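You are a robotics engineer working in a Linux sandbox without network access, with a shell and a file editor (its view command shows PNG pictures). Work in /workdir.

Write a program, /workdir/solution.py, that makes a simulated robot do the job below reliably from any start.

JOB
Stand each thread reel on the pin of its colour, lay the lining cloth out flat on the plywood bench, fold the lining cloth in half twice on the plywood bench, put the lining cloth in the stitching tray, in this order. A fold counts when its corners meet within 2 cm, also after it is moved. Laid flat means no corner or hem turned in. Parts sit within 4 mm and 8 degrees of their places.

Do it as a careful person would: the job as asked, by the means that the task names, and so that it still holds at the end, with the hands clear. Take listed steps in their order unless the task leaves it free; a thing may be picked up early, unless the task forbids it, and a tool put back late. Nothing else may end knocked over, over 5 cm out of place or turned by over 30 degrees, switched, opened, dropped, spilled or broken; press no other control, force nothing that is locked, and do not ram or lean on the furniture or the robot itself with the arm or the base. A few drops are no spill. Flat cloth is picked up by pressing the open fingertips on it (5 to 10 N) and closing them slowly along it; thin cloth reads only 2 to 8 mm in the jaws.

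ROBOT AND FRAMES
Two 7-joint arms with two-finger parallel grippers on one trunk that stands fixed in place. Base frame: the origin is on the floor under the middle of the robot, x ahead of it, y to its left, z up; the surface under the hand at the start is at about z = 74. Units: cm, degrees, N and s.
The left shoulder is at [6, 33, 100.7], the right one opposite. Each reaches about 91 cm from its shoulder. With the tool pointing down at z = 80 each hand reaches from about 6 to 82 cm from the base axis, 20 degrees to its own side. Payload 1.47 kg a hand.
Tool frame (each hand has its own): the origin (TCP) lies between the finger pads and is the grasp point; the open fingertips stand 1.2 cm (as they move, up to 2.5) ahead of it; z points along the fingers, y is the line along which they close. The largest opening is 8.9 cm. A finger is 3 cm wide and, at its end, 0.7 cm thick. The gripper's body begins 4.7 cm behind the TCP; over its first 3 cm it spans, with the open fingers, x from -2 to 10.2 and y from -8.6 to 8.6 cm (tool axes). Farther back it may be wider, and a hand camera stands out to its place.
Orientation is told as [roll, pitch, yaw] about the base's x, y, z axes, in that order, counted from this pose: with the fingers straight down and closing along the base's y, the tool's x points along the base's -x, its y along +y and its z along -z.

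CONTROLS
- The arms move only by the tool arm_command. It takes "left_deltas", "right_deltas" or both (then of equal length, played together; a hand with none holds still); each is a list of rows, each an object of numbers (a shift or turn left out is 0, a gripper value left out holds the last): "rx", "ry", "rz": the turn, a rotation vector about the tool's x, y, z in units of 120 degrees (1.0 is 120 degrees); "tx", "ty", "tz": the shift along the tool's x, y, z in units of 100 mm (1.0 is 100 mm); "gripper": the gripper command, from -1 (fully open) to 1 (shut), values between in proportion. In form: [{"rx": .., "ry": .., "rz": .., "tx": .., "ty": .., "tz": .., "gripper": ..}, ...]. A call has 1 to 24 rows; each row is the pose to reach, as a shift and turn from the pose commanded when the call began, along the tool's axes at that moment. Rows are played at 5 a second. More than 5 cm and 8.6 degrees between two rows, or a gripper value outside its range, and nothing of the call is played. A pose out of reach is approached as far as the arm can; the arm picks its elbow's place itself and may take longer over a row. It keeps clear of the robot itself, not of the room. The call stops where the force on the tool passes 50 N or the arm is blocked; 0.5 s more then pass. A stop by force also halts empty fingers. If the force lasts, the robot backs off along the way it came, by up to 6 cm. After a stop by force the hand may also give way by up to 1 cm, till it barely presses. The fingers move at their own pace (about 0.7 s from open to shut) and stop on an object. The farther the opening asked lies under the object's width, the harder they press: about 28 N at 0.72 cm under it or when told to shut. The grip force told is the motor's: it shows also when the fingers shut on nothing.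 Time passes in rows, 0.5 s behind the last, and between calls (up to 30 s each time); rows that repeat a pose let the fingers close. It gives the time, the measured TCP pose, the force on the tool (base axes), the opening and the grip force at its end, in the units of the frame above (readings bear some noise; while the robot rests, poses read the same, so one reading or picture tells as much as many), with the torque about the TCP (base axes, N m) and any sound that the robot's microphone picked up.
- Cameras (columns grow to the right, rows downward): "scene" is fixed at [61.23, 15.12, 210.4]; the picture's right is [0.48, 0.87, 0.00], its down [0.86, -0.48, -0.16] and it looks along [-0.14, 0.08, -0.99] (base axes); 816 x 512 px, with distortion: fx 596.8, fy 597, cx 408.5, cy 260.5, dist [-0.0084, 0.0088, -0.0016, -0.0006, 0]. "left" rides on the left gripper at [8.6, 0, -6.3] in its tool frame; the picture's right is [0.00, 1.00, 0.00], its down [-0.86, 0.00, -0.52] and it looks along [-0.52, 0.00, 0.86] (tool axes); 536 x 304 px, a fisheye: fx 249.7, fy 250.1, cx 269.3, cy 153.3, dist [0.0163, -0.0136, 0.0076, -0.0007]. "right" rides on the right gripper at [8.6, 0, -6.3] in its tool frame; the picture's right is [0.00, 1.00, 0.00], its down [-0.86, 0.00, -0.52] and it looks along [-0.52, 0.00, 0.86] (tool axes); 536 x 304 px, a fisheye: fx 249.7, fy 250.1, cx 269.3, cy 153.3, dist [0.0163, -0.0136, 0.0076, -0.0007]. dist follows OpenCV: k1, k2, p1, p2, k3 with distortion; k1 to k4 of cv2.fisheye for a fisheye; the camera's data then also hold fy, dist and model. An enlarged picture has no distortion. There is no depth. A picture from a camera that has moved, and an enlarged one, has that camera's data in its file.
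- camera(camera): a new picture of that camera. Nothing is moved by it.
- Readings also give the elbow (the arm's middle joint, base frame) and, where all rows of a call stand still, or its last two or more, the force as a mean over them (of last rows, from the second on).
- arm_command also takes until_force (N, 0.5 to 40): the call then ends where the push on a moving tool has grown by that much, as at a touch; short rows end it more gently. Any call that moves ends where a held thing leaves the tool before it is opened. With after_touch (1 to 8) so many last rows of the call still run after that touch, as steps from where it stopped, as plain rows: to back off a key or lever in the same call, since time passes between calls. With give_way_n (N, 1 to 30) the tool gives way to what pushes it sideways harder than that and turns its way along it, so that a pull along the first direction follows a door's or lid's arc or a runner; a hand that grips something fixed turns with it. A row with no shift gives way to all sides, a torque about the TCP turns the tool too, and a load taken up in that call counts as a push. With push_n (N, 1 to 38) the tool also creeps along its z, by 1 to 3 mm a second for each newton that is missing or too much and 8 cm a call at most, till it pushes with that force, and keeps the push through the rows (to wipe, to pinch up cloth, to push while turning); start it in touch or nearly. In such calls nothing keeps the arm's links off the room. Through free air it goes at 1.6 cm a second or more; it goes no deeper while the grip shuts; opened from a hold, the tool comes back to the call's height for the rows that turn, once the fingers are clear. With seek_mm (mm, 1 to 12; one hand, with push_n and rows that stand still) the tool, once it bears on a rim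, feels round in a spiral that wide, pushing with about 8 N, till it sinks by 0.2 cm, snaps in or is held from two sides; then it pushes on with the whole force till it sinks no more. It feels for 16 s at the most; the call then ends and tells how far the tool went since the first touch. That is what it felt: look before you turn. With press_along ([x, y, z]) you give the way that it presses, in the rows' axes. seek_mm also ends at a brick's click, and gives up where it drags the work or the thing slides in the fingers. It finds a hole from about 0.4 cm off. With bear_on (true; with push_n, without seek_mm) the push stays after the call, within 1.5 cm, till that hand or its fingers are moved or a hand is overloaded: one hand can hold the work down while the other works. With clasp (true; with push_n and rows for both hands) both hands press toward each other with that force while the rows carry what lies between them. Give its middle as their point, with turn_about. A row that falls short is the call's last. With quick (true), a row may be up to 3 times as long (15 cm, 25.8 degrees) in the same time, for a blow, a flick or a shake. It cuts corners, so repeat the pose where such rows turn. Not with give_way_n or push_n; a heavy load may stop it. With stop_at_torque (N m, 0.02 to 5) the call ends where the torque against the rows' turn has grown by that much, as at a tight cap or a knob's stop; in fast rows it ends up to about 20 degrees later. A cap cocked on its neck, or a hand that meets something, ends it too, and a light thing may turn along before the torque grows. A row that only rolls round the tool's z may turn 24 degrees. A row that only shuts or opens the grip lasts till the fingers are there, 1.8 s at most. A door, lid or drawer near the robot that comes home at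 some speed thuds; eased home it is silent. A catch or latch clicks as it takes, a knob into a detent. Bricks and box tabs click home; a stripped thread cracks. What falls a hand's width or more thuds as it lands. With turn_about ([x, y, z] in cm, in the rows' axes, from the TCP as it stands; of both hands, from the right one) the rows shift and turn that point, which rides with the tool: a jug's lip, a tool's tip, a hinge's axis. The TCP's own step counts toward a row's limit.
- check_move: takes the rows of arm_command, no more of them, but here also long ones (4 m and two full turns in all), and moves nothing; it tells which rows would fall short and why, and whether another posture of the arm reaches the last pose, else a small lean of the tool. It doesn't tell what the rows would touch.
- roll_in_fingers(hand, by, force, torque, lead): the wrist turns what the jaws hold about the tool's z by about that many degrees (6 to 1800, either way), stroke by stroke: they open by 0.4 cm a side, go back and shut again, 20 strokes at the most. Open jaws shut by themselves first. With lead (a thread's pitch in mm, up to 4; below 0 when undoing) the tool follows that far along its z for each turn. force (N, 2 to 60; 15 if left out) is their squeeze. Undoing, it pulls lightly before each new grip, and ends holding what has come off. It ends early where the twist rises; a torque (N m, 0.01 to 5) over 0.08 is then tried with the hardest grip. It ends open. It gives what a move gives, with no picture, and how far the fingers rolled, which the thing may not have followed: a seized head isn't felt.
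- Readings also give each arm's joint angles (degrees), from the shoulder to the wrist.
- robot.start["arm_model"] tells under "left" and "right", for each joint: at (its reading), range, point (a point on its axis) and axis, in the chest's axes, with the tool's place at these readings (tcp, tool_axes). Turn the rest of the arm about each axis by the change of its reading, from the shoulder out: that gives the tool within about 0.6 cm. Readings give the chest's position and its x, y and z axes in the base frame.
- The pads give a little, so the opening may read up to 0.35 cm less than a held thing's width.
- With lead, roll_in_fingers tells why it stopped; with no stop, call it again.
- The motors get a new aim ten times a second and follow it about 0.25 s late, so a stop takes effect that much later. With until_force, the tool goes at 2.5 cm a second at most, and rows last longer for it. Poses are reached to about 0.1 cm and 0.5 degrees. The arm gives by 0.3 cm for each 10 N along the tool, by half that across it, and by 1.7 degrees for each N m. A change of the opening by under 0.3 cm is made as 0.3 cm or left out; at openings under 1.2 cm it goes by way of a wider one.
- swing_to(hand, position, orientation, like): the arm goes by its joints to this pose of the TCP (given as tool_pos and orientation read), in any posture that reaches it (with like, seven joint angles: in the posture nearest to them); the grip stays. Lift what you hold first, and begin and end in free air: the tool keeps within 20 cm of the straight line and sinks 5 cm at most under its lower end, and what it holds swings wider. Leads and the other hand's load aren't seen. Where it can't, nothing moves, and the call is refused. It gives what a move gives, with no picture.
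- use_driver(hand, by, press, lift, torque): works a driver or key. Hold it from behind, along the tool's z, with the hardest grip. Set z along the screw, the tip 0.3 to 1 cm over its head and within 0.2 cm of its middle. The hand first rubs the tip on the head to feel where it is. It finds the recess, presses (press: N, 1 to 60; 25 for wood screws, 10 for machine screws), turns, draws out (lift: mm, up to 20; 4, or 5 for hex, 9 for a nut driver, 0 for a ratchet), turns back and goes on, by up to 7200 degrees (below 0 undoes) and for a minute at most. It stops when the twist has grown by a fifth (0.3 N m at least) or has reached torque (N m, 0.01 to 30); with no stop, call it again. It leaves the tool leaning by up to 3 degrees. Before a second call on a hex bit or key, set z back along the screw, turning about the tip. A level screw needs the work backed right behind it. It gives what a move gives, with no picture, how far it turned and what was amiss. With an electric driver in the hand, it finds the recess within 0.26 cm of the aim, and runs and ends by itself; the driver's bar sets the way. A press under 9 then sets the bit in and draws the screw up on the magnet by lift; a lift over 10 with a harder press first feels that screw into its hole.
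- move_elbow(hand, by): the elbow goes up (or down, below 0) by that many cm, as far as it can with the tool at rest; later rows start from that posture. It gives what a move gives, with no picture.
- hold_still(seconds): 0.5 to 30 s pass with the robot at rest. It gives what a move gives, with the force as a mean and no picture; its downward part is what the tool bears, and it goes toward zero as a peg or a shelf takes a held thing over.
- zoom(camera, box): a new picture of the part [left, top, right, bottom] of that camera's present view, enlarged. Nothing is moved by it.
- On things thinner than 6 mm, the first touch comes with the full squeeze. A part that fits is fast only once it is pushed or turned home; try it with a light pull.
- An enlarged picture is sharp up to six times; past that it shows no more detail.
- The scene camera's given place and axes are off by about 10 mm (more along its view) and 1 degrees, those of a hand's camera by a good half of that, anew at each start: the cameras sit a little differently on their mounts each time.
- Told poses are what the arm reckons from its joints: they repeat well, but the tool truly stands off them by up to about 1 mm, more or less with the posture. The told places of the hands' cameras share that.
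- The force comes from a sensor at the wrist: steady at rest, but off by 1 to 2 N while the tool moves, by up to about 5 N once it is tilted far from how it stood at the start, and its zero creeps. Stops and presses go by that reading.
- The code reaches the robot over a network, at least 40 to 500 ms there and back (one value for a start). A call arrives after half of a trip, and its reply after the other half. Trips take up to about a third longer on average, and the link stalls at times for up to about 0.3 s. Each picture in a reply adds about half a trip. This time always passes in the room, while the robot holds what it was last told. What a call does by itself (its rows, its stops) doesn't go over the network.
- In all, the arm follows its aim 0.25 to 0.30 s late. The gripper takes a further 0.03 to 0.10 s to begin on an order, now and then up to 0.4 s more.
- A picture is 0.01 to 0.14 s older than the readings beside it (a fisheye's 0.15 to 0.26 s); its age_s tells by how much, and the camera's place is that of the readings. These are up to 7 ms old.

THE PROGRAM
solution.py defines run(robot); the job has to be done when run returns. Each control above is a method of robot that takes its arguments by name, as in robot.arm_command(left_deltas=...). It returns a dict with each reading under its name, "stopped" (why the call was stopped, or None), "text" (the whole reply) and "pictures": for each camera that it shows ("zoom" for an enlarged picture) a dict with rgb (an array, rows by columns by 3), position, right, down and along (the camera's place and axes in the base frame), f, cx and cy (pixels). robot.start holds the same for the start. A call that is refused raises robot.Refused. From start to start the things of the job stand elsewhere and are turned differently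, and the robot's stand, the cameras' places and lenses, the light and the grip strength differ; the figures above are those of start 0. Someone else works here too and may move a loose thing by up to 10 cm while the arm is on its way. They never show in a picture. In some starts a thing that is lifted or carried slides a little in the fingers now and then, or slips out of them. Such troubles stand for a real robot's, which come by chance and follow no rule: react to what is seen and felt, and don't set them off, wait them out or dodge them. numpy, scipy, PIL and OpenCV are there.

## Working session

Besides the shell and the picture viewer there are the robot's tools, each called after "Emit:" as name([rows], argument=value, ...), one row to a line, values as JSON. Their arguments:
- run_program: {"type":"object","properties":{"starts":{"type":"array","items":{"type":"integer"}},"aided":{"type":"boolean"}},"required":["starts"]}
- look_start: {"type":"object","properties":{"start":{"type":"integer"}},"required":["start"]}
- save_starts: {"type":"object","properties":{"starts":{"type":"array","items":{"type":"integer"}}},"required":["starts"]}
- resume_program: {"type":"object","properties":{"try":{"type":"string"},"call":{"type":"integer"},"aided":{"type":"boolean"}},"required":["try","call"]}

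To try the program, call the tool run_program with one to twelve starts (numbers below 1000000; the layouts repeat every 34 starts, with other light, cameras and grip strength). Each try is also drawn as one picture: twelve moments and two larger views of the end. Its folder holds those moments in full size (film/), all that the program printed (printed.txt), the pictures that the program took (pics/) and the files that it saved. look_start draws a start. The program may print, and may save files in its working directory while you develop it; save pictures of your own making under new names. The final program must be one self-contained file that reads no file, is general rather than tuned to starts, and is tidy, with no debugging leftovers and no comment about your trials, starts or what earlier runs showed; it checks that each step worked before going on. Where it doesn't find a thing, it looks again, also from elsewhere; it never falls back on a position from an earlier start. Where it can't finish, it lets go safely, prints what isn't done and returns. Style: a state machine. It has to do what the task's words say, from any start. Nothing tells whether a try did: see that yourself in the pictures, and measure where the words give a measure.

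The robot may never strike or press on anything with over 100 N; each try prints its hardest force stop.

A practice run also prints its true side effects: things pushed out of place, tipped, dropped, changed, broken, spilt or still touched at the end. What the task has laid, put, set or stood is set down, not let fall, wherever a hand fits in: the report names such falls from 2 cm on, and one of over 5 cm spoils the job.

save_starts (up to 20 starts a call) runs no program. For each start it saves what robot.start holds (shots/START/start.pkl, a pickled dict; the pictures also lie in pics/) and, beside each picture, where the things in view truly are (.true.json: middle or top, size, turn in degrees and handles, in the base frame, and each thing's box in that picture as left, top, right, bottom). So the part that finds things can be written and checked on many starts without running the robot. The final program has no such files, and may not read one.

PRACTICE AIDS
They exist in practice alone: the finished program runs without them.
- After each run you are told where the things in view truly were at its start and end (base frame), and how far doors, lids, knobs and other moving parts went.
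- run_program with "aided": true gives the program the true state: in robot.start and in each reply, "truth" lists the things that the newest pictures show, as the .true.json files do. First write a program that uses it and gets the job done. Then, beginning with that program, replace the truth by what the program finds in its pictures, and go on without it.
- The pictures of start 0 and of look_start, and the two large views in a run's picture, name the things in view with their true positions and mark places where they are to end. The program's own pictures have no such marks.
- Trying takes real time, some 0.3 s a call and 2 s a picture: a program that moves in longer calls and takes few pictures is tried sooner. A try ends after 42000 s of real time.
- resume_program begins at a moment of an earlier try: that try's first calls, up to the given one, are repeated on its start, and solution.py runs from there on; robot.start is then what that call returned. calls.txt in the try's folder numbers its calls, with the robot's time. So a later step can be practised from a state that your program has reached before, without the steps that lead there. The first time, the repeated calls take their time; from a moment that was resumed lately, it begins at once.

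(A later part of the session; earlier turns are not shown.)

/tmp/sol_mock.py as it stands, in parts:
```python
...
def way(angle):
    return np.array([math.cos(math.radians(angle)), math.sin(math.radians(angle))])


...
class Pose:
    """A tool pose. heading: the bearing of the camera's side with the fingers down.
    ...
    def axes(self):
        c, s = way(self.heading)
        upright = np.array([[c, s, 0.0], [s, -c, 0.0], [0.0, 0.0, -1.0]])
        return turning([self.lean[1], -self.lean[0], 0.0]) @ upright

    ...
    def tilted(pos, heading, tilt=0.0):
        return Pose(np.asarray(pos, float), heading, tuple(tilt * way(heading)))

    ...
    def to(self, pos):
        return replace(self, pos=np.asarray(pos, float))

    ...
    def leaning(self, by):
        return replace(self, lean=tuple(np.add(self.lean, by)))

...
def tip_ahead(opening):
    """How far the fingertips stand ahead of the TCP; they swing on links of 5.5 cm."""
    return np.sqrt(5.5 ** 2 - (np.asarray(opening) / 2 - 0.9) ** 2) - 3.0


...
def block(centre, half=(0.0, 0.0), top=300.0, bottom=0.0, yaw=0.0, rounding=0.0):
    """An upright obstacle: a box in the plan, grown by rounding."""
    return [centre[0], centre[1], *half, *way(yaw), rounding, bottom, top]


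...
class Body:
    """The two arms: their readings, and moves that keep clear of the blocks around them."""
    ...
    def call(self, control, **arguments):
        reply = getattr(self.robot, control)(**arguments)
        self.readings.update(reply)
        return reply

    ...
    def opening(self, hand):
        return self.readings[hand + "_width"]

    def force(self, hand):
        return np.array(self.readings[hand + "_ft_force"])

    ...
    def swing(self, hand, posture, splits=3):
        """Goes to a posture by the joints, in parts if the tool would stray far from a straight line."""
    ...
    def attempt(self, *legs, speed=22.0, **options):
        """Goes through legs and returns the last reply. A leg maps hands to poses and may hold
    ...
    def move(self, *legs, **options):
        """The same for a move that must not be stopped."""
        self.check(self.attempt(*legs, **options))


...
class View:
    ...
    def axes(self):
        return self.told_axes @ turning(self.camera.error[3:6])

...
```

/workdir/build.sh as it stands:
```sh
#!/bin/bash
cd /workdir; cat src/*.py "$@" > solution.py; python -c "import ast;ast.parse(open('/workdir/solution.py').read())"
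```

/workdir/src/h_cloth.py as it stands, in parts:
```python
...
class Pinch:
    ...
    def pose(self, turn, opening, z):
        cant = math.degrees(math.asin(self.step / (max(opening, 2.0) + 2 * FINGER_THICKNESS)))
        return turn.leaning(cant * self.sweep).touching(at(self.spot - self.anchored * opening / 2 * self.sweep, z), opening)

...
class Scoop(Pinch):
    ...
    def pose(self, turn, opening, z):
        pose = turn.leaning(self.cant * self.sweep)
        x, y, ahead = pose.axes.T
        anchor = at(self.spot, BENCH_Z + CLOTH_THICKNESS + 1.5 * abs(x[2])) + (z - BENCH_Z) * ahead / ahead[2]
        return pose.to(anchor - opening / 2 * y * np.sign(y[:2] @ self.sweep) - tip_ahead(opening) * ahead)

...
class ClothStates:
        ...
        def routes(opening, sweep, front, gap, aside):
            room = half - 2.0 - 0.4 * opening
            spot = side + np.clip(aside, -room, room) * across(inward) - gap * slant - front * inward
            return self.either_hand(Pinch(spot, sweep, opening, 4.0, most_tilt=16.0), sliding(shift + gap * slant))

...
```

View /workdir/tmp/a.png

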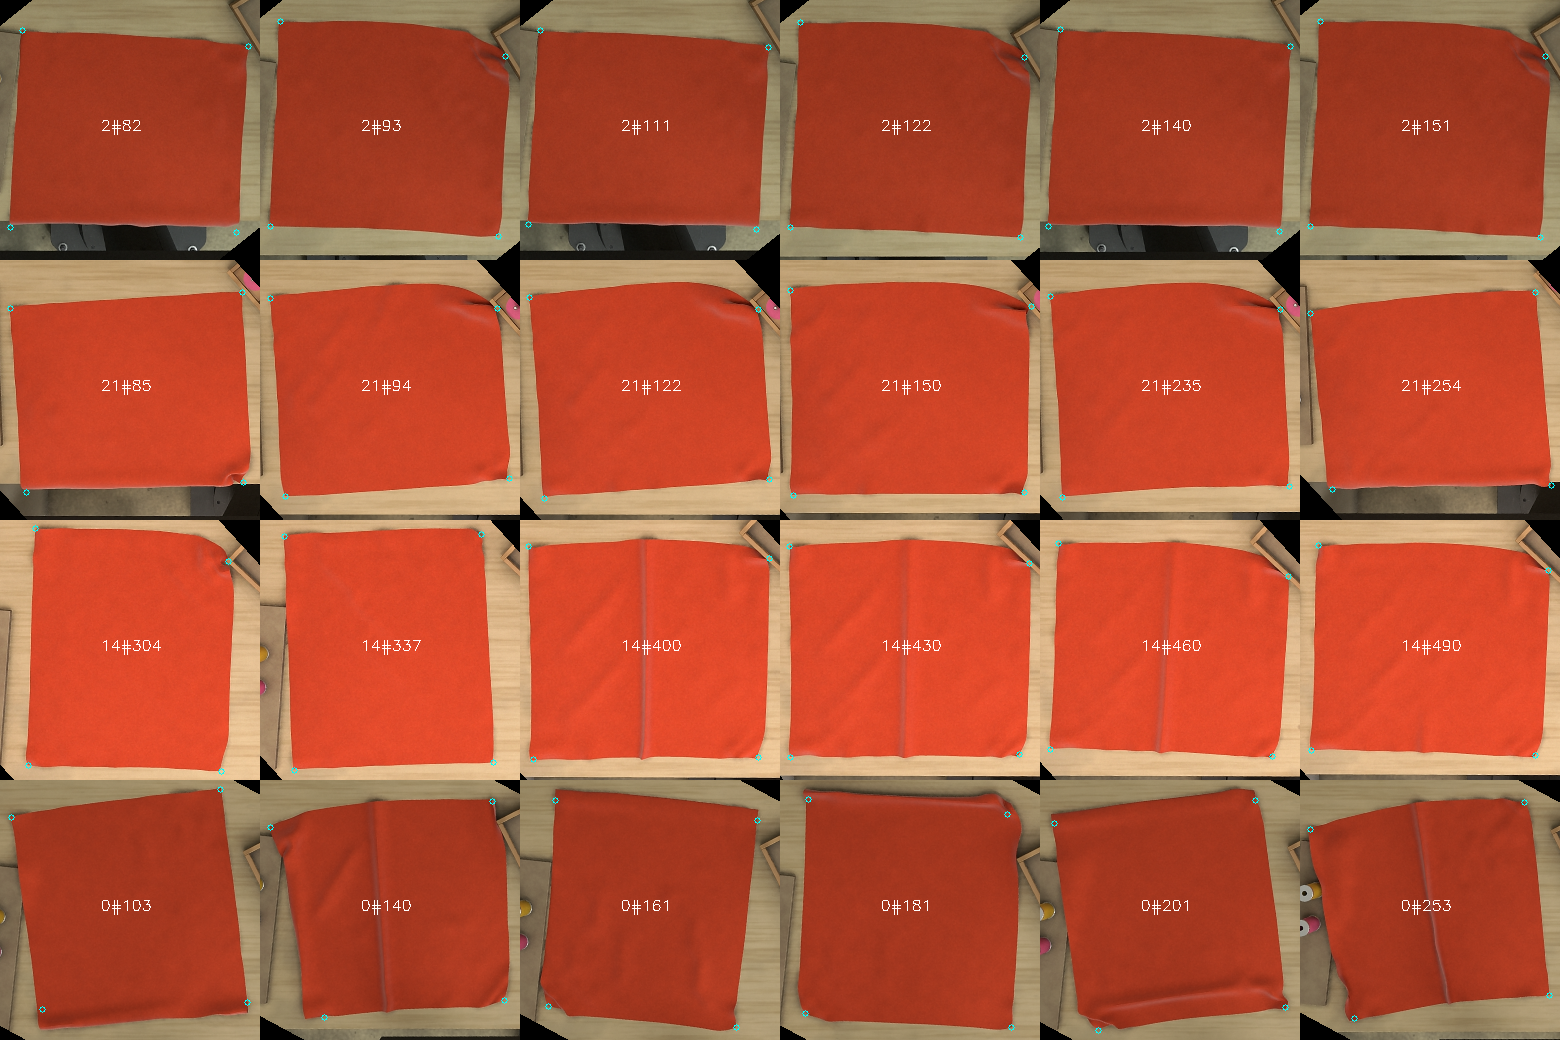

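```bash
cd /workdir/dev; python lk.py 110 10#230 23#295 23#462 29#410 0#354 10#139 0#330 0#342 4#433 4#445 10#115 21#315 21#327 27#300 27#313 4#216 4#227 7#255 21#364 21#374 10#412 10#436 10#448 10#459 size=260 cols=6 2>&1 | tail -2; cd ..; cat dev/f2s.py | head -40; python dev/f2s.py 110 | cut -c1-220
```

```text
import sys,re,glob,json,numpy as np
np.set_printoptions(precision=1,suppress=True)
out=[]
for d in sorted(sum([glob.glob(f'/workdir/runs/{r}_start*') for r in sys.argv[1:]],[])):
    L=open(d+'/log.txt').read().split('\n'); C=None; st=''; J=None
    for i,l in enumerate(L):
        if l.startswith('  LOOK'):
            m=re.search(r'#(\d+) area (\d+) .*uneven (\S+) folds (\S+) stuck \d+ (.*)',l); t=eval(m[5]); C=t and np.array(t[1]); n=m[1]
        if l.startswith('STATE'): st=l.split()[1]
        if l.startswith('  PINCH') and st=='fold_again' and C is not None:
            J=J or {(r:=json.loads(x))['n']:r for x in open(d+'/joints.jsonl')}
            m=re.search(r'PINCH (\w+) spot \[\s*(\S+)\s+(\S+)\s*\] in (\S+) .*open (\S+) F (\S+) h(\S+) lean \[(.*)\] -> w (\S+)',l); h=m[1]
            s=np.array([float(m[2]),float(m[3])]); a=np.radians(float(m[4])); u=np.array([np.cos(a),np.sin(a),0]); v=np.array([-u[1],u[0],0])
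            k=np.argsort(np.linalg.norm(C[:,:2]-s,axis=1))[:2]; k=k[np.argsort(C[k,2])]
            N=[int(re.search(r'#(\d+)',x)[1]) for x in L[i-14:i] if 'arm_c' in x]; n0=[q for q in N if 'until_force' in J[q]['args']][-1]
            F=np.subtract(J[N[-2]][h+'_ft_force'],J[n0][h+'_ft_force']); T=100*np.subtract(J[N[-2]][h+'_wrist_torque'],J[n0][h+'_wrist_torque']); rz=74-J[N[-2]][h+'_tool_pos'][2]
            r=np.array([(rz*F[0]-T[1])/F[2],(T[0]+rz*F[1])/F[2],0])
            C2=np.array([list(map(float,p.split(','))) for p in L[i-1].split()[1:5]])
            out.append((float(m[9]),f"{d.split('/')[-1][:3]} {d.split('start')[-1]:>2} #{n} {h[0]} in {m[4]:>3} o {m[5][:3]} lean {m[8]:9} W {m[9]:4} depth {(s-C[k,:2])@u[:2]} z {C[k,2]-74} Fz {F[2]:.0f} Fu {F@u:.1f} cop {r@u:.1f} side {r@v:.1f} moved {np.linalg.norm(C2[k,:2]-C[k,:2],axis=1)}"))
for o in sorted(out): print(o[1])
110  4 #433 l in  90 o 5.9 lean -7. -0.   W 0.19 depth [4.3 4. ] z [0.2 0.3] Fz 16 Fu 1.6 cop 0.3 side -1.0 moved [3.4 3. ]
110 10 #115 l in  91 o 5.9 lean -16.  -0. W 0.19 depth [3.6 4.2] z [0.1 0.6] Fz 15 Fu 3.8 cop 1.8 side -0.5 moved [1.6 2.2]
110  0 #330 l in  90 o 5.9 lean  0. -0.   W 0.23 depth [4.1 4.1] z [0.1 1.1] Fz 18 Fu 0.4 cop 0.3 side -0.6 moved [3.3 2.6]
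110 21 #315 l in -91 o 5.9 lean -7.  0.   W 0.24 depth [4.1 4.1] z [0.1 0.2] Fz 20 Fu -1.1 cop 0.1 side 1.4 moved [4.4 2.4]
110 27 #300 l in  92 o 5.9 lean -7. -0.   W 0.32 depth [3.6 4.4] z [0.1 0.1] Fz 14 Fu 2.5 cop 1.0 side -1.0 moved [3.5 1.9]
110  4 #203 l in  90 o 5.9 lean -7. -0.   W 0.38 depth [3.7 4.7] z [0.4 0.4] Fz 14 Fu 2.1 cop 0.4 side -0.9 moved [1.5 1.5]
110  7 #478 l in -92 o 5.9 lean -16.   1. W 0.38 depth [4.4 3.6] z [0.1 0.1] Fz 19 Fu -2.3 cop -1.2 side 1.0 moved [1.6 1.5]
110 33 #308 l in -91 o 5.9 lean -7.  0.   W 0.38 depth [4.3 4.1] z [0.1 0.2] Fz 21 Fu 0.7 cop -0.3 side 1.3 moved [1.6 1.5]
110 10 #387 l in  92 o 5.9 lean -16.  -1. W 0.4  depth [4.5 3.9] z [0.1 0.1] Fz 15 Fu 3.3 cop 0.7 side -0.9 moved [1.6 1.6]
110 21 #339 l in  90 o 5.9 lean -7.  0.   W 0.44 depth [4.5 4.2] z [0.1 0.5] Fz 14 Fu 2.6 cop 1.3 side -1.0 moved [1.8 1.7]
110  7 #238 r in  90 o 5.9 lean 0. 0.     W 0.45 depth [4.7 4.6] z [0.1 0.2] Fz 2 Fu -0.6 cop 8.6 side -3.4 moved [1.2 1.3]
110 29 #124 r in -92 o 5.9 lean -7.  0.   W 0.52 depth [3.8 4.6] z [0.1 0.1] Fz 12 Fu 3.5 cop 1.2 side 0.9 moved [1.7 1.9]
110 18 #242 r in -90 o 5.9 lean -7.  0.   W 0.53 depth [4.4 3.6] z [0.1 0.2] Fz 12 Fu 3.2 cop 1.2 side 1.7 moved [1.5 1.6]
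110 29 #503 r in -92 o 5.9 lean -7.  0.   W 0.6  depth [4.6 3.9] z [0.1 0.6] Fz 12 Fu 3.4 cop 1.4 side 1.0 moved [1.8 1.4]
```

View /workdir/tmp/a.png

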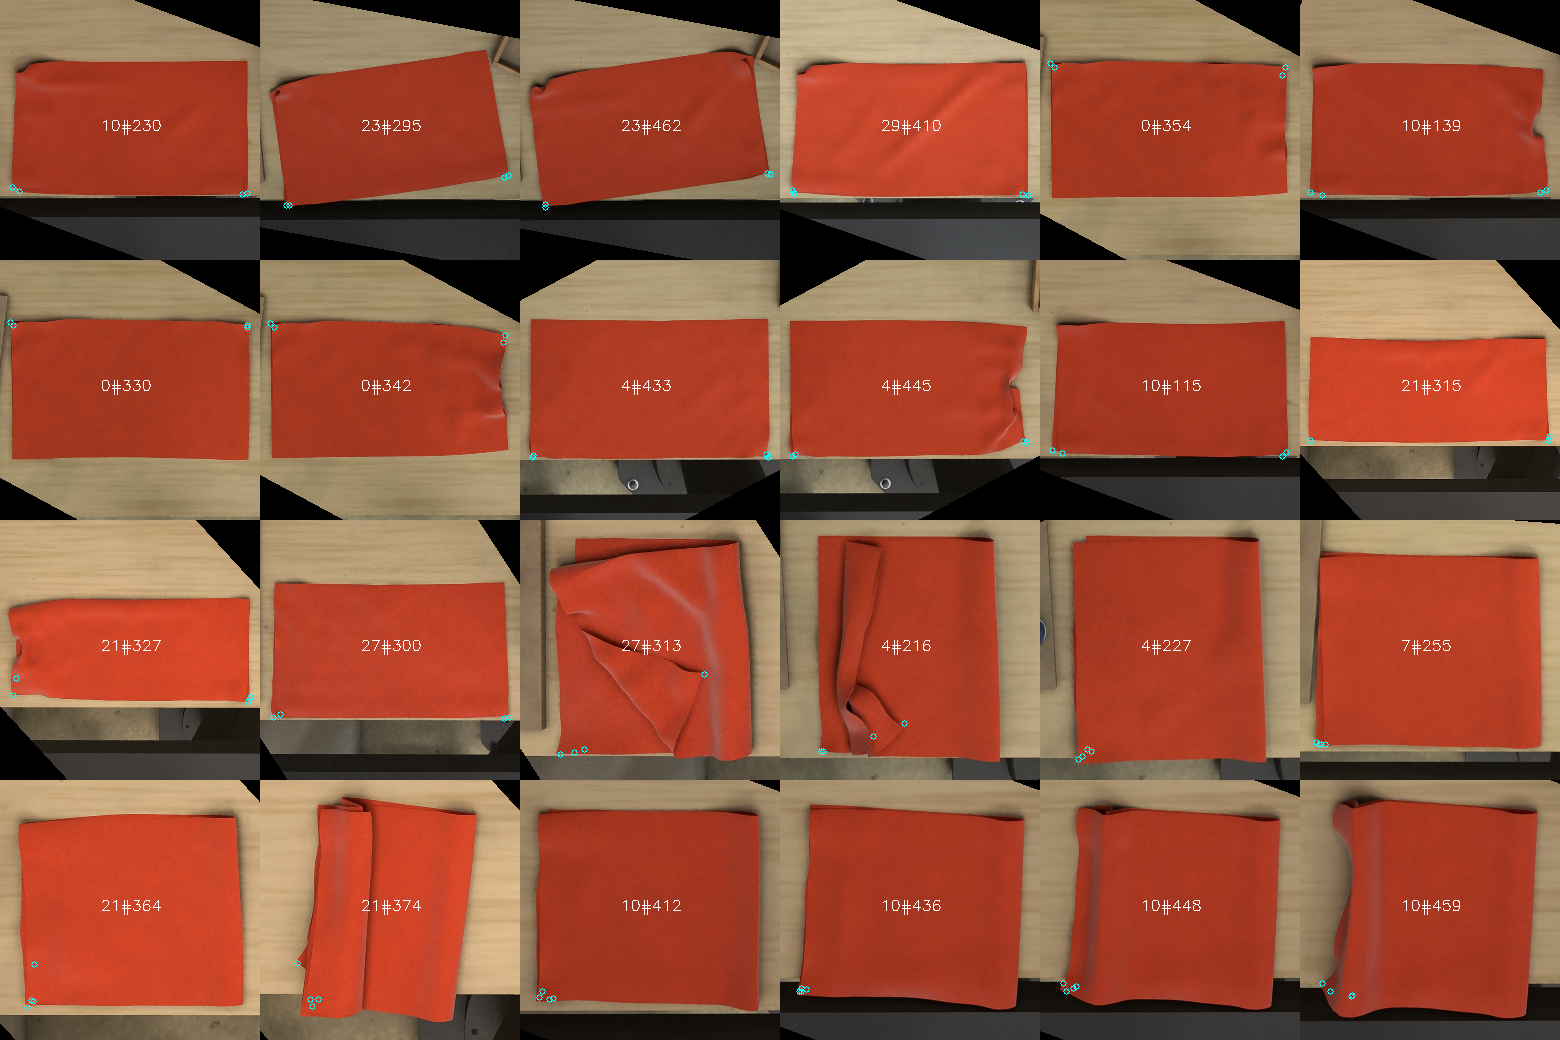

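```bash
cd /workdir; sed -n 1,293p src/c_body.py | grep -v '^\s*$' | head -270
```

```text
# ---------------------------------------------------------------- motion
SWIVELS = (0.0, -25.0, 25.0)
class Setback(Exception):
    """A step has not gone as planned; the state machine looks again and decides anew."""
class NoWay(Setback):
    """An arm can't get where it should; it has touched nothing."""
def block(centre, half=(0.0, 0.0), top=300.0, bottom=0.0, yaw=0.0, rounding=0.0):
    """An upright obstacle: a box in the plan, grown by rounding."""
    return [centre[0], centre[1], *half, *way(yaw), rounding, bottom, top]
def gaps(points, blocks):
    """The distance of each point from the nearest block; below zero inside."""
    nearest = np.full(points.shape[:-1], np.inf)
    for x, y, half_x, half_y, c, s, rounding, bottom, top in blocks:
        dx, dy = points[..., 0] - x, points[..., 1] - y
        a, b = np.abs(c * dx + s * dy) - half_x, np.abs(c * dy - s * dx) - half_y
        side = np.hypot(np.maximum(a, 0), np.maximum(b, 0)) + np.minimum(np.maximum(a, b), 0) - rounding
        over = np.maximum(points[..., 2] - top, bottom - points[..., 2])
        gap = np.hypot(np.maximum(side, 0), np.maximum(over, 0)) + np.minimum(np.maximum(side, over), 0)
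        nearest = np.minimum(nearest, gap)
    return nearest
def apart(balls, other_balls):
    """The room to spare between the balls of the two arms, for each pair of postures."""
    (middles, radii), (others, other_radii) = balls, other_balls
    squares = (np.square(middles).sum(2)[:, :, None] + np.square(others).sum(2)[:, None]
               - 2 * middles @ others.transpose(0, 2, 1))
    return (np.sqrt(np.maximum(squares, 0)) - radii[:, None] - other_radii).min((1, 2)) - 2.0
def between(keys, counts):
    """The poses along key poses, so many to each leg."""
    return [a.blend(b, k / n) for a, b, n in zip(keys, keys[1:], counts) for k in range(1, n + 1)]
def steps_needed(a, b, shift, turn):
    turned = abs(b.heading - a.heading) + length(np.subtract(b.lean, a.lean))
    return max(1, math.ceil(max(length(b.pos - a.pos) / shift, turned / turn)))
def leg_counts(options):
    """How many poses each leg needs to be checked at, whichever of the options is taken."""
    return np.max([[steps_needed(a, b, 4.0, 12.0) for a, b in zip(keys, keys[1:])]
                   for _, keys, *_ in options], 0).astype(int)
@dataclass
class Route:
    """Key poses for a hand, the postures along them, and the least room to spare in cm."""
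    hand: str
    keys: list
    postures: np.ndarray
    room: float
    cost: float
    note: object = None
    @property
    def price(self):
        return self.cost + 40 * max(0.0, 1.0 - self.room)
def total_price(routes):
    return sum(route.price for route in routes)
class Body:
    """The two arms: their readings, and moves that keep clear of the blocks around them."""
    MARGINS = np.repeat([2.0, 0.7, 0.1], [len(ARM_BALLS), len(HAND_BALLS), 2 * len(FINGER_BALLS)])
    def __init__(self, robot):
        self.robot = robot
        self.readings = dict(robot.start)
        self.arm = {h: Arm(h, robot.start["chest position"]) for h in HANDS}
    def call(self, control, **arguments):
        reply = getattr(self.robot, control)(**arguments)
        self.readings.update(reply)
        return reply
    @staticmethod
    def check(reply):
        if reply["stopped"]:
            raise Setback(reply["stopped"])
    def opening(self, hand):
        return self.readings[hand + "_width"]
    def force(self, hand):
        return np.array(self.readings[hand + "_ft_force"])
    def moment(self, hand):
        """The bench's upward force on a hand, times the way from under the TCP to where it bears, in N cm."""
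        torque = 100 * np.array(self.readings[hand + "_wrist_torque"])
        return across(torque + np.cross((self.pose(hand).pos[2] - BENCH_Z) * UP, self.force(hand)))
    def joints(self, hand):
        return np.array(self.readings[hand + "_joint angles"], float)
    def pose(self, hand):
        """The measured pose; its heading is unwound as the wrist joint is."""
        turn = Rotation.from_euler("xyz", self.readings[hand + "_orientation"], degrees=True)
        pose = Pose.from_axes(self.readings[hand + "_tool_pos"], turn.as_matrix() * [-1.0, 1.0, -1.0])
        return self.arm[hand].unwound(pose, self.joints(hand)[6])
    # Planning.
    def room(self, hand, postures, opening, blocks, other=None):
        """For each posture, the room to spare among blocks and beside the other arm's postures.
        A fully bent arm strays from its line, and must keep its fingers off the bench."""
        middles, radii = self.arm[hand].balls(postures.reshape(-1, 7), opening)
        spare = gaps(middles, blocks) - radii - self.MARGINS
        solid = len(ARM_BALLS) + len(HAND_BALLS)
        above = middles[:, :solid, 2] - BENCH_Z - (radii + self.MARGINS)[:solid]
        hand_and_upper_arm = ((middles[:, len(ARM_BALLS):], radii[len(ARM_BALLS):]), (middles[:, :UPPER_ARM], radii[:UPPER_ARM]))
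        unbent = np.maximum((166.0 - postures[..., 3].ravel()) / 4.0, middles[:, solid:, 2].min(1) - BENCH_Z - 2.5)
        room = np.min([spare.min(1), above.min(1), apart(*hand_and_upper_arm) + 1.0, unbent], 0)
        if other is not None:
            room = np.minimum(room, apart((middles, radii), self.arm[OTHER[hand]].balls(other.reshape(-1, 7), opening)))
        return room.reshape(postures.shape[:-1])
    def routes(self, hand, options, opening, blocks, other=None, counts=None, onward=False):
        """The routes for those options that a hand can follow, from any posture or onward from its
        present one. An option is a cost, a list of key poses and perhaps a note."""
        arm = self.arm[hand]
        if onward or not options:
            swivels, first = np.zeros(len(options)), np.tile(self.joints(hand), (len(options), 1))
        else:
            swivels, poses = np.repeat(SWIVELS, len(options)), [option[1][0] for option in options] * len(SWIVELS)
            first, reached = arm.solve(poses, swivels)
            reached &= [abs(arm.unwound(pose, roll).heading - pose.heading) < 1.0 for pose, roll in zip(poses, first[:, 6])]
            options = list(itertools.compress(options * len(SWIVELS), reached))
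            swivels, first = swivels[reached], first[reached]
        if not options:
            return []
        counts = leg_counts(options) if counts is None else counts
        postures, kept = arm.follow(first, [between(option[1], counts) for option in options])
        if not kept.any():
            return []
        rooms = self.room(hand, postures[kept], opening, blocks, other).min(1)
        return [Route(hand, options[k][1], postures[k], room, options[k][0] + abs(swivels[k]) / 10, *options[k][2:])
                for k, room in zip(np.flatnonzero(kept), rooms)]
    def clear_route(self, hand, options, opening, blocks, **how):
        """The cheapest route with room to spare, or None."""
        options = sorted(options, key=lambda option: option[0])
        for first in range(0, len(options), 40):
            routes = [r for r in self.routes(hand, options[first:first + 40], opening, blocks, **how) if r.room > 0]
            if routes:
                return min(routes, key=lambda route: route.price)
        return None
    def best_route(self, hand, options, opening, blocks):
        """The same beside the other arm as it stands; there has to be one."""
        route = self.clear_route(hand, options, opening, blocks, other=self.joints(OTHER[hand]))
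        if route is None:
            raise NoWay(f"no clear route for the {hand} hand")
        return route
    def routes_together(self, options, opening, blocks, **how):
        """The cheapest routes that hands can follow in step, given options for each; none if there are none."""
        counts = leg_counts(itertools.chain(*options.values()))
        choices = []
        for hand in sorted(options, reverse=True):
            choices.append([route for route in self.routes(hand, options[hand], opening, blocks, counts=counts, **how)
                            if route.room > 0])
            if not choices[-1]:
                return []
        balls = {id(route): self.arm[route.hand].balls(route.postures, opening) for route in itertools.chain(*choices)}
        for routes in sorted(itertools.product(*choices), key=total_price)[:400]:
            first = routes[0]
            if all(apart(balls[id(first)], balls[id(route)]).min() > 0 for route in routes[1:]):
                return list(routes)
        return []
    def swing_room(self, hand, starts, ends, blocks):
        """The room to spare along swings between postures."""
        shares = np.linspace(0.0, 1.0, 17)[:, None]
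        postures = starts[:, None] * (1 - shares) + ends[:, None] * shares
        return self.room(hand, postures, self.opening(hand), blocks, self.joints(OTHER[hand]))
    # Moving.
    def swing(self, hand, posture, splits=3):
        """Goes to a posture by the joints, in parts if the tool would stray far from a straight line."""
        arm = self.arm[hand]
        postures = np.linspace(self.joints(hand), posture, 9)
        pos, axes = arm.tool(*arm.links(postures))
        strays = length(pos - np.linspace(pos[0], pos[-1], 9)).max() > 19 or pos[:, 2].min() < pos[::8, 2].min() - 4
        if not (strays and splits):
            orientation = Rotation.from_matrix(axes[-1] * [-1.0, 1.0, -1.0]).as_euler("xyz", degrees=True)
            try:
                return self.check(self.call("swing_to", hand=hand, position=pos[-1].tolist(),
                                            orientation=orientation.tolist(), like=posture.tolist()))
            except self.robot.Refused as refusal:
                if not splits:
                    raise NoWay(str(refusal)) from refusal
        self.swing(hand, postures[4], splits - 1)
        return self.swing(hand, posture, splits - 1)
    def travel(self, route, blocks):
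        """Swings a hand to the beginning of a route, by way of another posture if need be."""
        hand, arm = route.hand, self.arm[route.hand]
        start, end = self.joints(hand)[None], route.postures[:1]
        direct = self.swing_room(hand, start, end, blocks)[0]
        needed = min(direct[0] - 0.5, direct[-1] - 0.5, 0.0)
        if direct.min() < needed:
            here, there = self.pose(hand), route.keys[0]
            poses = [here.blend(there, t).shifted([ahead, aside, up]) for aside in (0.0, -12.0)
                     for ahead in (0.0, 10.0, -12.0) for up in (4.0, 10.0, -5.0, 18.0) for t in (0.5, 0.0, 1.0)]
            stops, reached = arm.solve(poses * len(SWIVELS), np.repeat(SWIVELS, len(poses)))
            followed, kept = arm.follow(start.repeat(len(poses), 0), [between([here, pose], [8]) for pose in poses])
            halfway = (start + end) / 2 + list(itertools.product(*[(0.0, -28.0, 28.0) if k in (0, 1, 3) else (0.0,) for k in range(7)]))
            stops = np.vstack([stops, followed[:, -1], halfway])
            reached = np.concatenate([reached, kept, ((halfway > JOINT_LOW) & (halfway < JOINT_HIGH)).all(1)])
            room = np.minimum(self.swing_room(hand, start, stops, blocks), self.swing_room(hand, stops, end, blocks))
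            room = np.where(reached, np.minimum(room.min(1), needed), -np.inf)
            if max(room.max(), direct.min()) < needed - 1.0:
                raise NoWay(f"no clear way for the {hand} arm")
            if room.max() > direct.min():
                self.swing(hand, stops[room.argmax()])
        self.swing(hand, end[0])
    def raise_elbow(self, hand):
        """Brings an elbow that has drifted aside back up; the tool stays where it is."""
        if abs(self.joints(hand)[2]) > 25.0:
            with suppress(self.robot.Refused):
                self.call("move_elbow", hand=hand, by=12.0)
    def withdraw(self, hand, height, blocks):
        """Takes a hand up to a height, by the way that leaves most room."""
        here = self.pose(hand)
        ends = [here.at_height(max(height, here.pos[2])).shifted(by) for by in [(0.0, 0.0), *5.0 * spokes(8)]]
        starts = np.tile(self.joints(hand), (len(ends), 1))
        postures, kept = self.arm[hand].follow(starts, [between([here, end], [6]) for end in ends])
        room = self.room(hand, postures, self.opening(hand), blocks, self.joints(OTHER[hand]))
        self.attempt({hand: ends[np.argmax(np.minimum(room, 0.0).mean(1) + kept)]}, speed=12.0)
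    def play(self, tracks, aims=None, **options):
        """Plays lists of (pose, opening), a list for each hand, and returns the last reply. Hands
        that press on something go on from the aims that they were last given."""
        count = len(next(iter(tracks.values())))
        aims = aims or {h: self.pose(h) for h in tracks}
        for first in range(0, count, 24):
            rows = {h + "_deltas": self.rows(t[first - 1][0] if first else aims[h], t[first:first + 24])
                    for h, t in tracks.items()}
            reply = self.call("arm_command", **rows, **options)
            if reply["stopped"]:
                break
        return reply
    @staticmethod
    def rows(now, track):
        back = now.axes.T
        rows = []
        for pose, opening in track:
            shift = back @ (pose.pos - now.pos) / 10.0
            turn = Rotation.from_matrix(back @ pose.axes).as_rotvec(degrees=True) / 120.0
            row = dict(zip(("tx", "ty", "tz", "rx", "ry", "rz"), map(float, (*shift, *turn))))
            if opening is not None:
                row["gripper"] = float(np.clip(1.0 - 2.0 * opening / MAX_OPENING, -1.0, 1.0))
            rows.append(row)
        return rows
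    def attempt(self, *legs, speed=22.0, **options):
        """Goes through legs and returns the last reply. A leg maps hands to poses and may hold
        "speed" (cm/s), "open" (hands to openings) and "wait" (seconds at its end)."""
        hands = [h for h in HANDS if any(h in leg or h in leg.get("open", {}) for leg in legs)]
        last = {h: self.pose(h) for h in hands}
        tracks = {h: [] for h in hands}
        for leg in legs:
            goal = {h: leg.get(h, last[h]) for h in hands}
            count = max(steps_needed(last[h], goal[h], leg.get("speed", speed) / 5.0, 7.5) for h in hands)
            for h in hands:
                poses = between([last[h], goal[h]], [count]) + [goal[h]] * round(5 * leg.get("wait", 0))
                tracks[h] += [(pose, leg.get("open", {}).get(h)) for pose in poses]
            last = goal
        return self.play(tracks, **options)
    def move(self, *legs, **options):
        """The same for a move that must not be stopped."""
        self.check(self.attempt(*legs, **options))
```

```bash
cd /workdir; grep -v '^\s*$' src/b_arm.py | sed -n 1,150p; grep -n "STAND_FRONT\|^TRAY\|^BOARD\|^BENCH\|^CLOTH" src/a_head.py
```

```text
# ---------------------------------------------------------------- arm model
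# The stretched right arm, seen from its shoulder; the left one is its mirror image.
JOINT_POINTS = np.array([[0, 0, 0], [0, 0, 0], [0, 0, 29.3], [5.25, 0, 29.3],
                         [-2.5, 0, 63.55], [-2.5, 0, 63.55], [-10.1, 0, 73.25]])
TCP_POINT = np.array([-10.1, 0, 88.25])
JOINT_LOW = np.array([-168, -62, -80, 22, -168, -88, -168])
JOINT_HIGH = np.array([168, 112, 80, 172, 168, 170, 168])
# Balls that cover the links: link, middle, radius.
ARM_BALLS = np.array([
    [0, 0, 0, -14, 6.5], [0, 0, 0, -6, 6.5], [1, 0, 6, 0, 7], [1, 0, 5, 9, 6], [1, 0, 0, 17, 6], [2, 2, 1, 24, 6], [2, 5.25, 2, 29.3, 6],
    [3, 5.25, -7, 29.3, 6], [3, 1, -7, 34, 5.5], [3, -2.5, -4, 38, 5.5], [3, -2.5, 0, 42, 5.5],
    [4, -2.5, 0, 48, 5], [4, -2.5, -3.5, 54, 4], [4, -2.5, -6, 59, 4], [4, -2.5, -5, 63.55, 5],
    [5, -2.5, 0, 63.55, 5], [5, -2.5, 5, 63.55, 5], [5, -10.1, 4, 63.55, 5], [5, -10.1, 0, 64.5, 5],
    [5, -10.1, 0, 70, 5]])
UPPER_ARM = 10  # so many of them reach to just past the elbow
# Balls that cover the gripper and its camera, in the tool's frame.
HAND_BALLS = np.array([
    [0, 0, -13, 4.2], [0, 2.6, -9.5, 3], [0, -2.6, -9.5, 3], [0, 0, -6.7, 2.2],
    [5.5, 0, -12, 1.8], [8.8, 0, -10, 1.8], [9.0, 1.0, -7.0, 2.2], [9.0, -1.0, -7.0, 2.2], [-4, 0, -13, 3.2]])
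# The same for a finger: x, out from its pad, back from its tip, radius.
FINGER_BALLS = np.array([
    [1.05, 0.35, 0.5, 0.55], [-1.05, 0.35, 0.5, 0.55], [0, 0.35, 0.5, 0.55],
    [0.9, 0.6, 1.9, 0.75], [-0.9, 0.6, 1.9, 0.75], [0.7, 0.9, 3.4, 1.0], [-0.7, 0.9, 3.4, 1.0],
    [0, 1.3, 4.9, 1.5], [0.9, 2.6, 6.2, 1.6], [-0.9, 2.6, 6.2, 1.6]])
@dataclass(frozen=True)
class Pose:
    """A tool pose. heading: the bearing of the camera's side with the fingers down.
    lean: the way in which the fingers are then tipped, as long as the angle in degrees."""
    pos: np.ndarray
    heading: float
    lean: tuple = (0.0, 0.0)
    @cached_property
    def axes(self):
        c, s = way(self.heading)
        upright = np.array([[c, s, 0.0], [s, -c, 0.0], [0.0, 0.0, -1.0]])
        return turning([self.lean[1], -self.lean[0], 0.0]) @ upright
    @staticmethod
    def tilted(pos, heading, tilt=0.0):
        return Pose(np.asarray(pos, float), heading, tuple(tilt * way(heading)))
    @staticmethod
    def from_axes(pos, axes):
        lean = unit(axes[:2, 2]) * math.degrees(math.acos(np.clip(-axes[2, 2], -1, 1)))
        return Pose(np.asarray(pos, float), bearing(axes[:, 0] @ turning([lean[1], -lean[0], 0.0])), tuple(lean))
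    def to(self, pos):
        return replace(self, pos=np.asarray(pos, float))
    def shifted(self, by):
        by = np.asarray(by, float)
        return self.to(self.pos + (by if len(by) == 3 else at(by, 0.0)))
    def raised(self, by):
        return self.shifted(by * UP)
    def at_height(self, z):
        return self.to(at(self.pos, z))
    def touching(self, point, opening=0.0):
        """The same turn, with the fingertips over a point and their lowest corner at its height."""
        x, y, z = self.axes.T
        return self.to(point + (1.5 * abs(x[2]) + (opening / 2 + 0.7) * abs(y[2])) * UP - tip_ahead(opening) * z)
    def turned(self, angle, about):
        """Turned about an upright line through a point."""
        turn = turning(angle * UP)
        return Pose(about + turn @ (self.pos - about), self.heading + angle, tuple(turn[:2, :2] @ self.lean))
    def leaning(self, by):
        return replace(self, lean=tuple(np.add(self.lean, by)))
    @property
    def tips(self):
        return self.pos + tip_ahead(0.0) * self.axes[:, 2]
    def is_near(self, other):
        return length(self.pos - other.pos) < 1.0 and np.abs(self.axes - other.axes).max() < 0.2
    def blend(self, other, t):
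        lean = np.array(self.lean) * (1 - t) + np.array(other.lean) * t
        return Pose(self.pos * (1 - t) + other.pos * t,
                    self.heading * (1 - t) + other.heading * t, tuple(lean))
def tip_ahead(opening):
    """How far the fingertips stand ahead of the TCP; they swing on links of 5.5 cm."""
    return np.sqrt(5.5 ** 2 - (np.asarray(opening) / 2 - 0.9) ** 2) - 3.0
class Arm:
    """Kinematics of one arm, for many postures (rows of joint angles) at once."""
    def __init__(self, hand, chest):
        self.side = SIDE[hand]
        self.shoulder = np.asarray(chest) + [6.0, 33.0 * self.side, 0.0]
    def outward(self, pos):
        return bearing(np.asarray(pos)[:2] - self.shoulder[:2])
    def unwound(self, pose, roll=0.0):
        """The same pose, with its heading within half a turn of where a roll of the wrist points."""
        near = self.outward(pose.pos) + self.side * roll
        return replace(pose, heading=near + wrap(pose.heading - near))
    def links(self, joints):
        """Each link's turn and the place of its joint."""
        count = len(joints)
        turn = np.broadcast_to(np.eye(3), (count, 3, 3))
        place = np.broadcast_to(self.shoulder, (count, 3))
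        turns, places = [], []
        for k in range(7):
            place = place + turn @ (JOINT_POINTS[k] - JOINT_POINTS[max(k - 1, 0)])
            angle = np.radians(joints[:, k]) * (1.0 if k % 2 else -self.side)
            a, b, fixed = (2, 0, 1) if k % 2 else (0, 1, 2)
            step = np.zeros((count, 3, 3))
            step[:, fixed, fixed] = 1.0
            step[:, a, a] = step[:, b, b] = np.cos(angle)
            step[:, b, a] = np.sin(angle)
            step[:, a, b] = -step[:, b, a]
            turn = turn @ step
            turns.append(turn)
            places.append(place)
        return np.stack(turns, 1), np.stack(places, 1)
    @staticmethod
    def tool(turns, places):
        return places[:, 6] + turns[:, 6] @ (TCP_POINT - JOINT_POINTS[6]), turns[:, 6] * [-1.0, -1.0, 1.0]
    def step_toward(self, joints, pos, axes, swivel=None):
        """One least-motion step toward tool poses. With swivel (degrees, outward positive)
        the elbow is steered too. Returns the new joints and the miss before the step, in cm."""
        turns, places = self.links(joints)
        tcp, tool_axes = self.tool(turns, places)
        spin = np.where((np.arange(7) % 2 == 1)[:, None], turns[..., 1], -self.side * turns[..., 2])
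        jacobian = np.concatenate([np.cross(spin, tcp[:, None] - places) / 50.0, spin], 2)
        twist = 0.5 * np.cross(tool_axes, axes, axis=1).sum(2)
        error = np.concatenate([(pos - tcp) / 50.0, twist], 1)
        miss = 50.0 * length(error)
        if swivel is not None:
            tips = np.cross(spin, spin[:, 3:4])[..., 2:] * (np.arange(7) < 3)[:, None]
            wanted = -self.side * np.sin(np.radians(swivel))
            jacobian = np.concatenate([jacobian, 0.3 * tips], 2)
            error = np.column_stack([error, 0.3 * (wanted - spin[:, 3, 2])])
        damping = 1e-4 + 0.05 * np.square(error).sum(1)
        normal = jacobian.transpose(0, 2, 1) @ jacobian + damping[:, None, None] * np.eye(error.shape[1])
        return joints + np.degrees(jacobian @ np.linalg.solve(normal, error[..., None]))[..., 0], miss
    def wrist(self, pos, axes):
        """For tool poses: the way out from the shoulder, the tool's tilt that way, and how far out
        and up the wrist is."""
        back = pos - 24.7 * axes[..., 2] - self.shoulder
        out = unit(back[:, :2])
        tilt = np.arctan2((axes[:, :2, 2] * out).sum(1), -axes[:, 2, 2])
        return out, tilt, length(back[:, :2]) - 7.6 * np.cos(tilt), back[:, 2] - 7.6 * np.sin(tilt)
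    def reaching(self, point, heading, lean=(0.0, 0.0)):
        """The pose with the shut fingertips at a point; it leans outward or inward as far as the reach demands."""
        for more in sorted(range(-60, 91, 6), key=abs):
            pose = Pose(point, heading, lean).leaning(more * way(self.outward(point))).touching(point)
            radius, height = self.wrist(pose.pos[None], pose.axes[None])[2:]
            if radius[0] > 23.0 and np.hypot(radius, height)[0] < 62.0:
                break
        return pose
    def solve(self, poses, swivel=0.0):
        """Elbow-up postures for poses, and which of them are reached within the joints' ranges."""
        pos = np.array([p.pos for p in poses])
        axes = np.array([p.axes for p in poses])
        out, tilt, radius, height = self.wrist(pos, axes)
        span = np.clip(np.hypot(radius, height), 12.0, 63.5)
        upper, fore = 29.77, 35.12
        shoulder = np.degrees(np.arctan2(radius, height)
                              - np.arccos((upper ** 2 + span ** 2 - fore ** 2) / (2 * upper * span))) - 10.2
        elbow = 202.9 - np.degrees(np.arccos((upper ** 2 + fore ** 2 - span ** 2) / (2 * upper * fore)))
21:BENCH_Z, BENCH_DEPTH, BENCH_WIDTH = 74.0, 79.0, 116.5
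22:STAND_FRONT = 15.5  # of the robot's own stand, which is as high as the bench
23:BOARD_HALF, BOARD_THICKNESS = (15.0, 4.0), 0.9
25:TRAY_HALF, TRAY_RIM_Z, TRAY_FLOOR_Z = (14.0, 19.0), 77.5, 74.5
26:TRAY_BAY, TRAY_BAY_HALF = (0.0, -3.5), (13.0, 14.5)
30:CLOTH_SIDES, CLOTH_THICKNESS = (37.1, 43.0), 0.2
```

View /workdir/runs/110_start29/pics/000_scene.png

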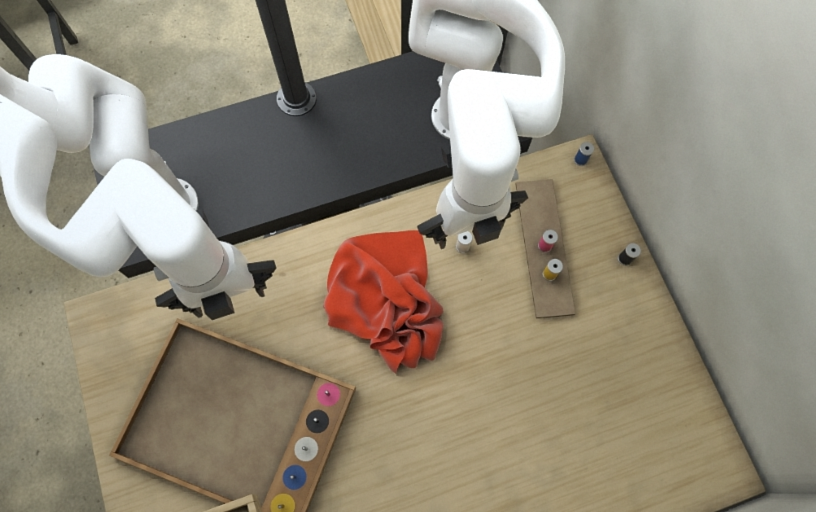

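```bash
cd /workdir; cat > exp/k3.py <<'E'

def run(robot):
    b=Body(robot); h='right'; o=2.4
    def P_(x,z,c,t=0.):
        p=Pose.tilted(np.zeros(3),90.,t).leaning(c*way(0.)); X,y,ahead=p.axes.T
        return p.to(np.array([x,-3.,z])+o/2*y*np.sign(y[0])-tip_ahead(o)*ahead)
    def tip():
        p=b.pose(h); X,y,ahead=p.axes.T; w=b.opening(h); return p.pos+tip_ahead(w)*ahead-w/2*y*np.sign(y[0])
    r=b.routes(h,[(0,[P_(20.,90.,20.)])],o,[block((0.,0.),(15.5,48.),74.)])[0]; b.swing(h,r.postures[0]); b.move({'open':{h:o},'wait':.6})
    for c,z in[(30,73.0),(30,73.5),(25,73.2),(20,73.4),(20,72.8),(12,73.2),(12,72.4),(0,73.2)]:
        b.attempt({h:P_(20.5,z,c)},speed=12.); b.attempt({h:P_(19.,z,c)})
        rows=b.rows(b.pose(h),[(P_(x,z,c),None) for x in np.linspace(18.8,16.5,24)])
        t=robot.check_move(right_deltas=rows)['text']
        r=b.call('arm_command',right_deltas=rows); t1=tip()
        print(c,z,'reached',t1.round(2),b.opening(h),b.force(h),(r['stopped'] or '')[:50],'|',t[:230].replace('\n',' '))
    b.attempt({h:P_(20.5,z,c)}); b.attempt({h:P_(20.5,90.,c)})
E
./build.sh exp/k3.py
```

```text
(no output)
```

Emit:
run_program(starts=[33], aided=true)

```text
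start 33: the program ran to its end; ended at 52 s after 36 calls; force stops 0; side effects: none; picture: runs/111_start33/film.png
truly, at the start (base frame, cm): stitching tray middle [59.1, -24.3, 76.7], turned -105.0 degrees; thread reel middle [55.9, 34.4, 76.8], turned 70.0 degrees; thread reel middle [50.3, 24.8, 76.8], turned 132.0 degrees; thread reel middle [43.2, 47.3, 77.7], turned -92.0 degrees; thread reel middle [49.4, 47.1, 77.7], turned -92.0 degrees; thread reel middle [37.8, 49.0, 77.7], turned -62.0 degrees; lining cloth middle [48.5, 7.5, 76.4], its own corners [[52.5, 12.1, 74.1], [59.2, 2.1, 74.1], [46.4, 1.8, 74.1], [38.9, 18.9, 74.1]], 23% lying open; plywood bench top [64.5, 5.7, 74.0], turned -90.0 degrees; stitching tray top [55.7, -23.4, 74.5], turned -105.0 degrees; reel board middle [43.2, 47.3, 74.4], turned -92.0 degrees
truly, at the end (base frame, cm): stitching tray middle [59.1, -24.3, 76.7], turned -105.0 degrees; thread reel middle [55.9, 34.4, 76.8], turned 70.0 degrees; thread reel middle [50.3, 24.8, 76.8], turned 132.0 degrees; thread reel middle [43.2, 47.3, 77.7], turned -92.0 degrees; thread reel middle [49.4, 47.1, 77.7], turned -92.0 degrees; thread reel middle [37.8, 49.0, 77.7], turned -62.0 degrees; lining cloth middle [48.5, 7.5, 76.4], its own corners [[52.5, 12.1, 74.1], [59.2, 2.1, 74.1], [46.4, 1.8, 74.1], [38.9, 18.9, 74.1]], 23% lying open; plywood bench top [64.5, 5.7, 74.0], turned -90.0 degrees; stitching tray top [55.7, -23.4, 74.5], turned -105.0 degrees; reel board middle [43.2, 47.3, 74.4], turned -92.0 degrees
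30 73.0 reached [18.63 -2.95 73.01] 2.42 [-0.3 -0.1  0.1]  | right hand would fall short: row 6, 7, 8, 9, 10, 11, 12, 13, 14, 15, 16, 17, 18, 19, 20, 21, 22, 23, 24 (row 6: the arm would meet the robot's body; short by 0.4 cm and 0.0 degrees; no clear posture reaches the last pose from here
30 73.5 reached [18.33 -2.95 73.55] 2.42 [-0.1 -0.2  0.3]  | right hand would fall short: row 10, 11, 12, 13, 14, 15, 16, 17, 18, 19, 20, 21, 22, 23, 24 (row 10: the arm would meet the robot's body; short by 0.4 cm and 0.0 degrees; no clear posture reaches the last pose from here)
25 73.2 reached [18.27 -2.88 73.26] 2.42 [ 0.  -0.3  0.2]  | right hand would fall short: row 10, 11, 12, 13, 14, 15, 16, 17, 18, 19, 20, 21, 22, 23, 24 (row 10: the arm would meet the robot's body; short by 0.4 cm and 0.0 degrees; no clear posture reaches the last pose from here)
20 73.4 reached [18.14 -3.01 73.37] 2.42 [-0.1 -0.3  0. ]  | right hand would fall short: row 12, 13, 14, 15, 16, 17, 18, 19, 20, 21, 22, 23, 24 (row 12: the arm would meet the robot's body; short by 0.4 cm and 0.0 degrees; no clear posture reaches the last pose from here)
20 72.8 reached [18.31 -2.92 72.79] 2.42 [ 0.1 -0.2  0.2]  | right hand would fall short: row 9, 10, 11, 12, 13, 14, 15, 16, 17, 18, 19, 20, 21, 22, 23, 24 (row 9: the arm would meet the robot's body; short by 0.3 cm and 0.0 degrees; no clear posture reaches the last pose from here)
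12 73.2 reached [18.01 -2.97 73.19] 2.42 [-0.1  0.  -0.2]  | right hand would fall short: row 12, 13, 14, 15, 16, 17, 18, 19, 20, 21, 22, 23, 24 (row 12: the arm would meet the robot's body; short by 0.3 cm and 0.0 degrees; no clear posture reaches the last pose from here)
12 72.4 reached [18.16 -2.98 72.33] 2.42 [ 0.  -0.3  0.2]  | right hand would fall short: row 11, 12, 13, 14, 15, 16, 17, 18, 19, 20, 21, 22, 23, 24 (row 11: the arm would meet the robot's body; short by 0.4 cm and 0.0 degrees; no clear posture reaches the last pose from here)
0 73.2 reached [17.84 -2.99 73.12] 2.42 [ 0.   0.3 -0.3]  | right hand would fall short: row 14, 15, 16, 17, 18, 19, 20, 21, 22, 23, 24 (row 14: the arm would meet the robot's body; short by 0.4 cm and 0.0 degrees; no clear posture reaches the last pose from here)
```

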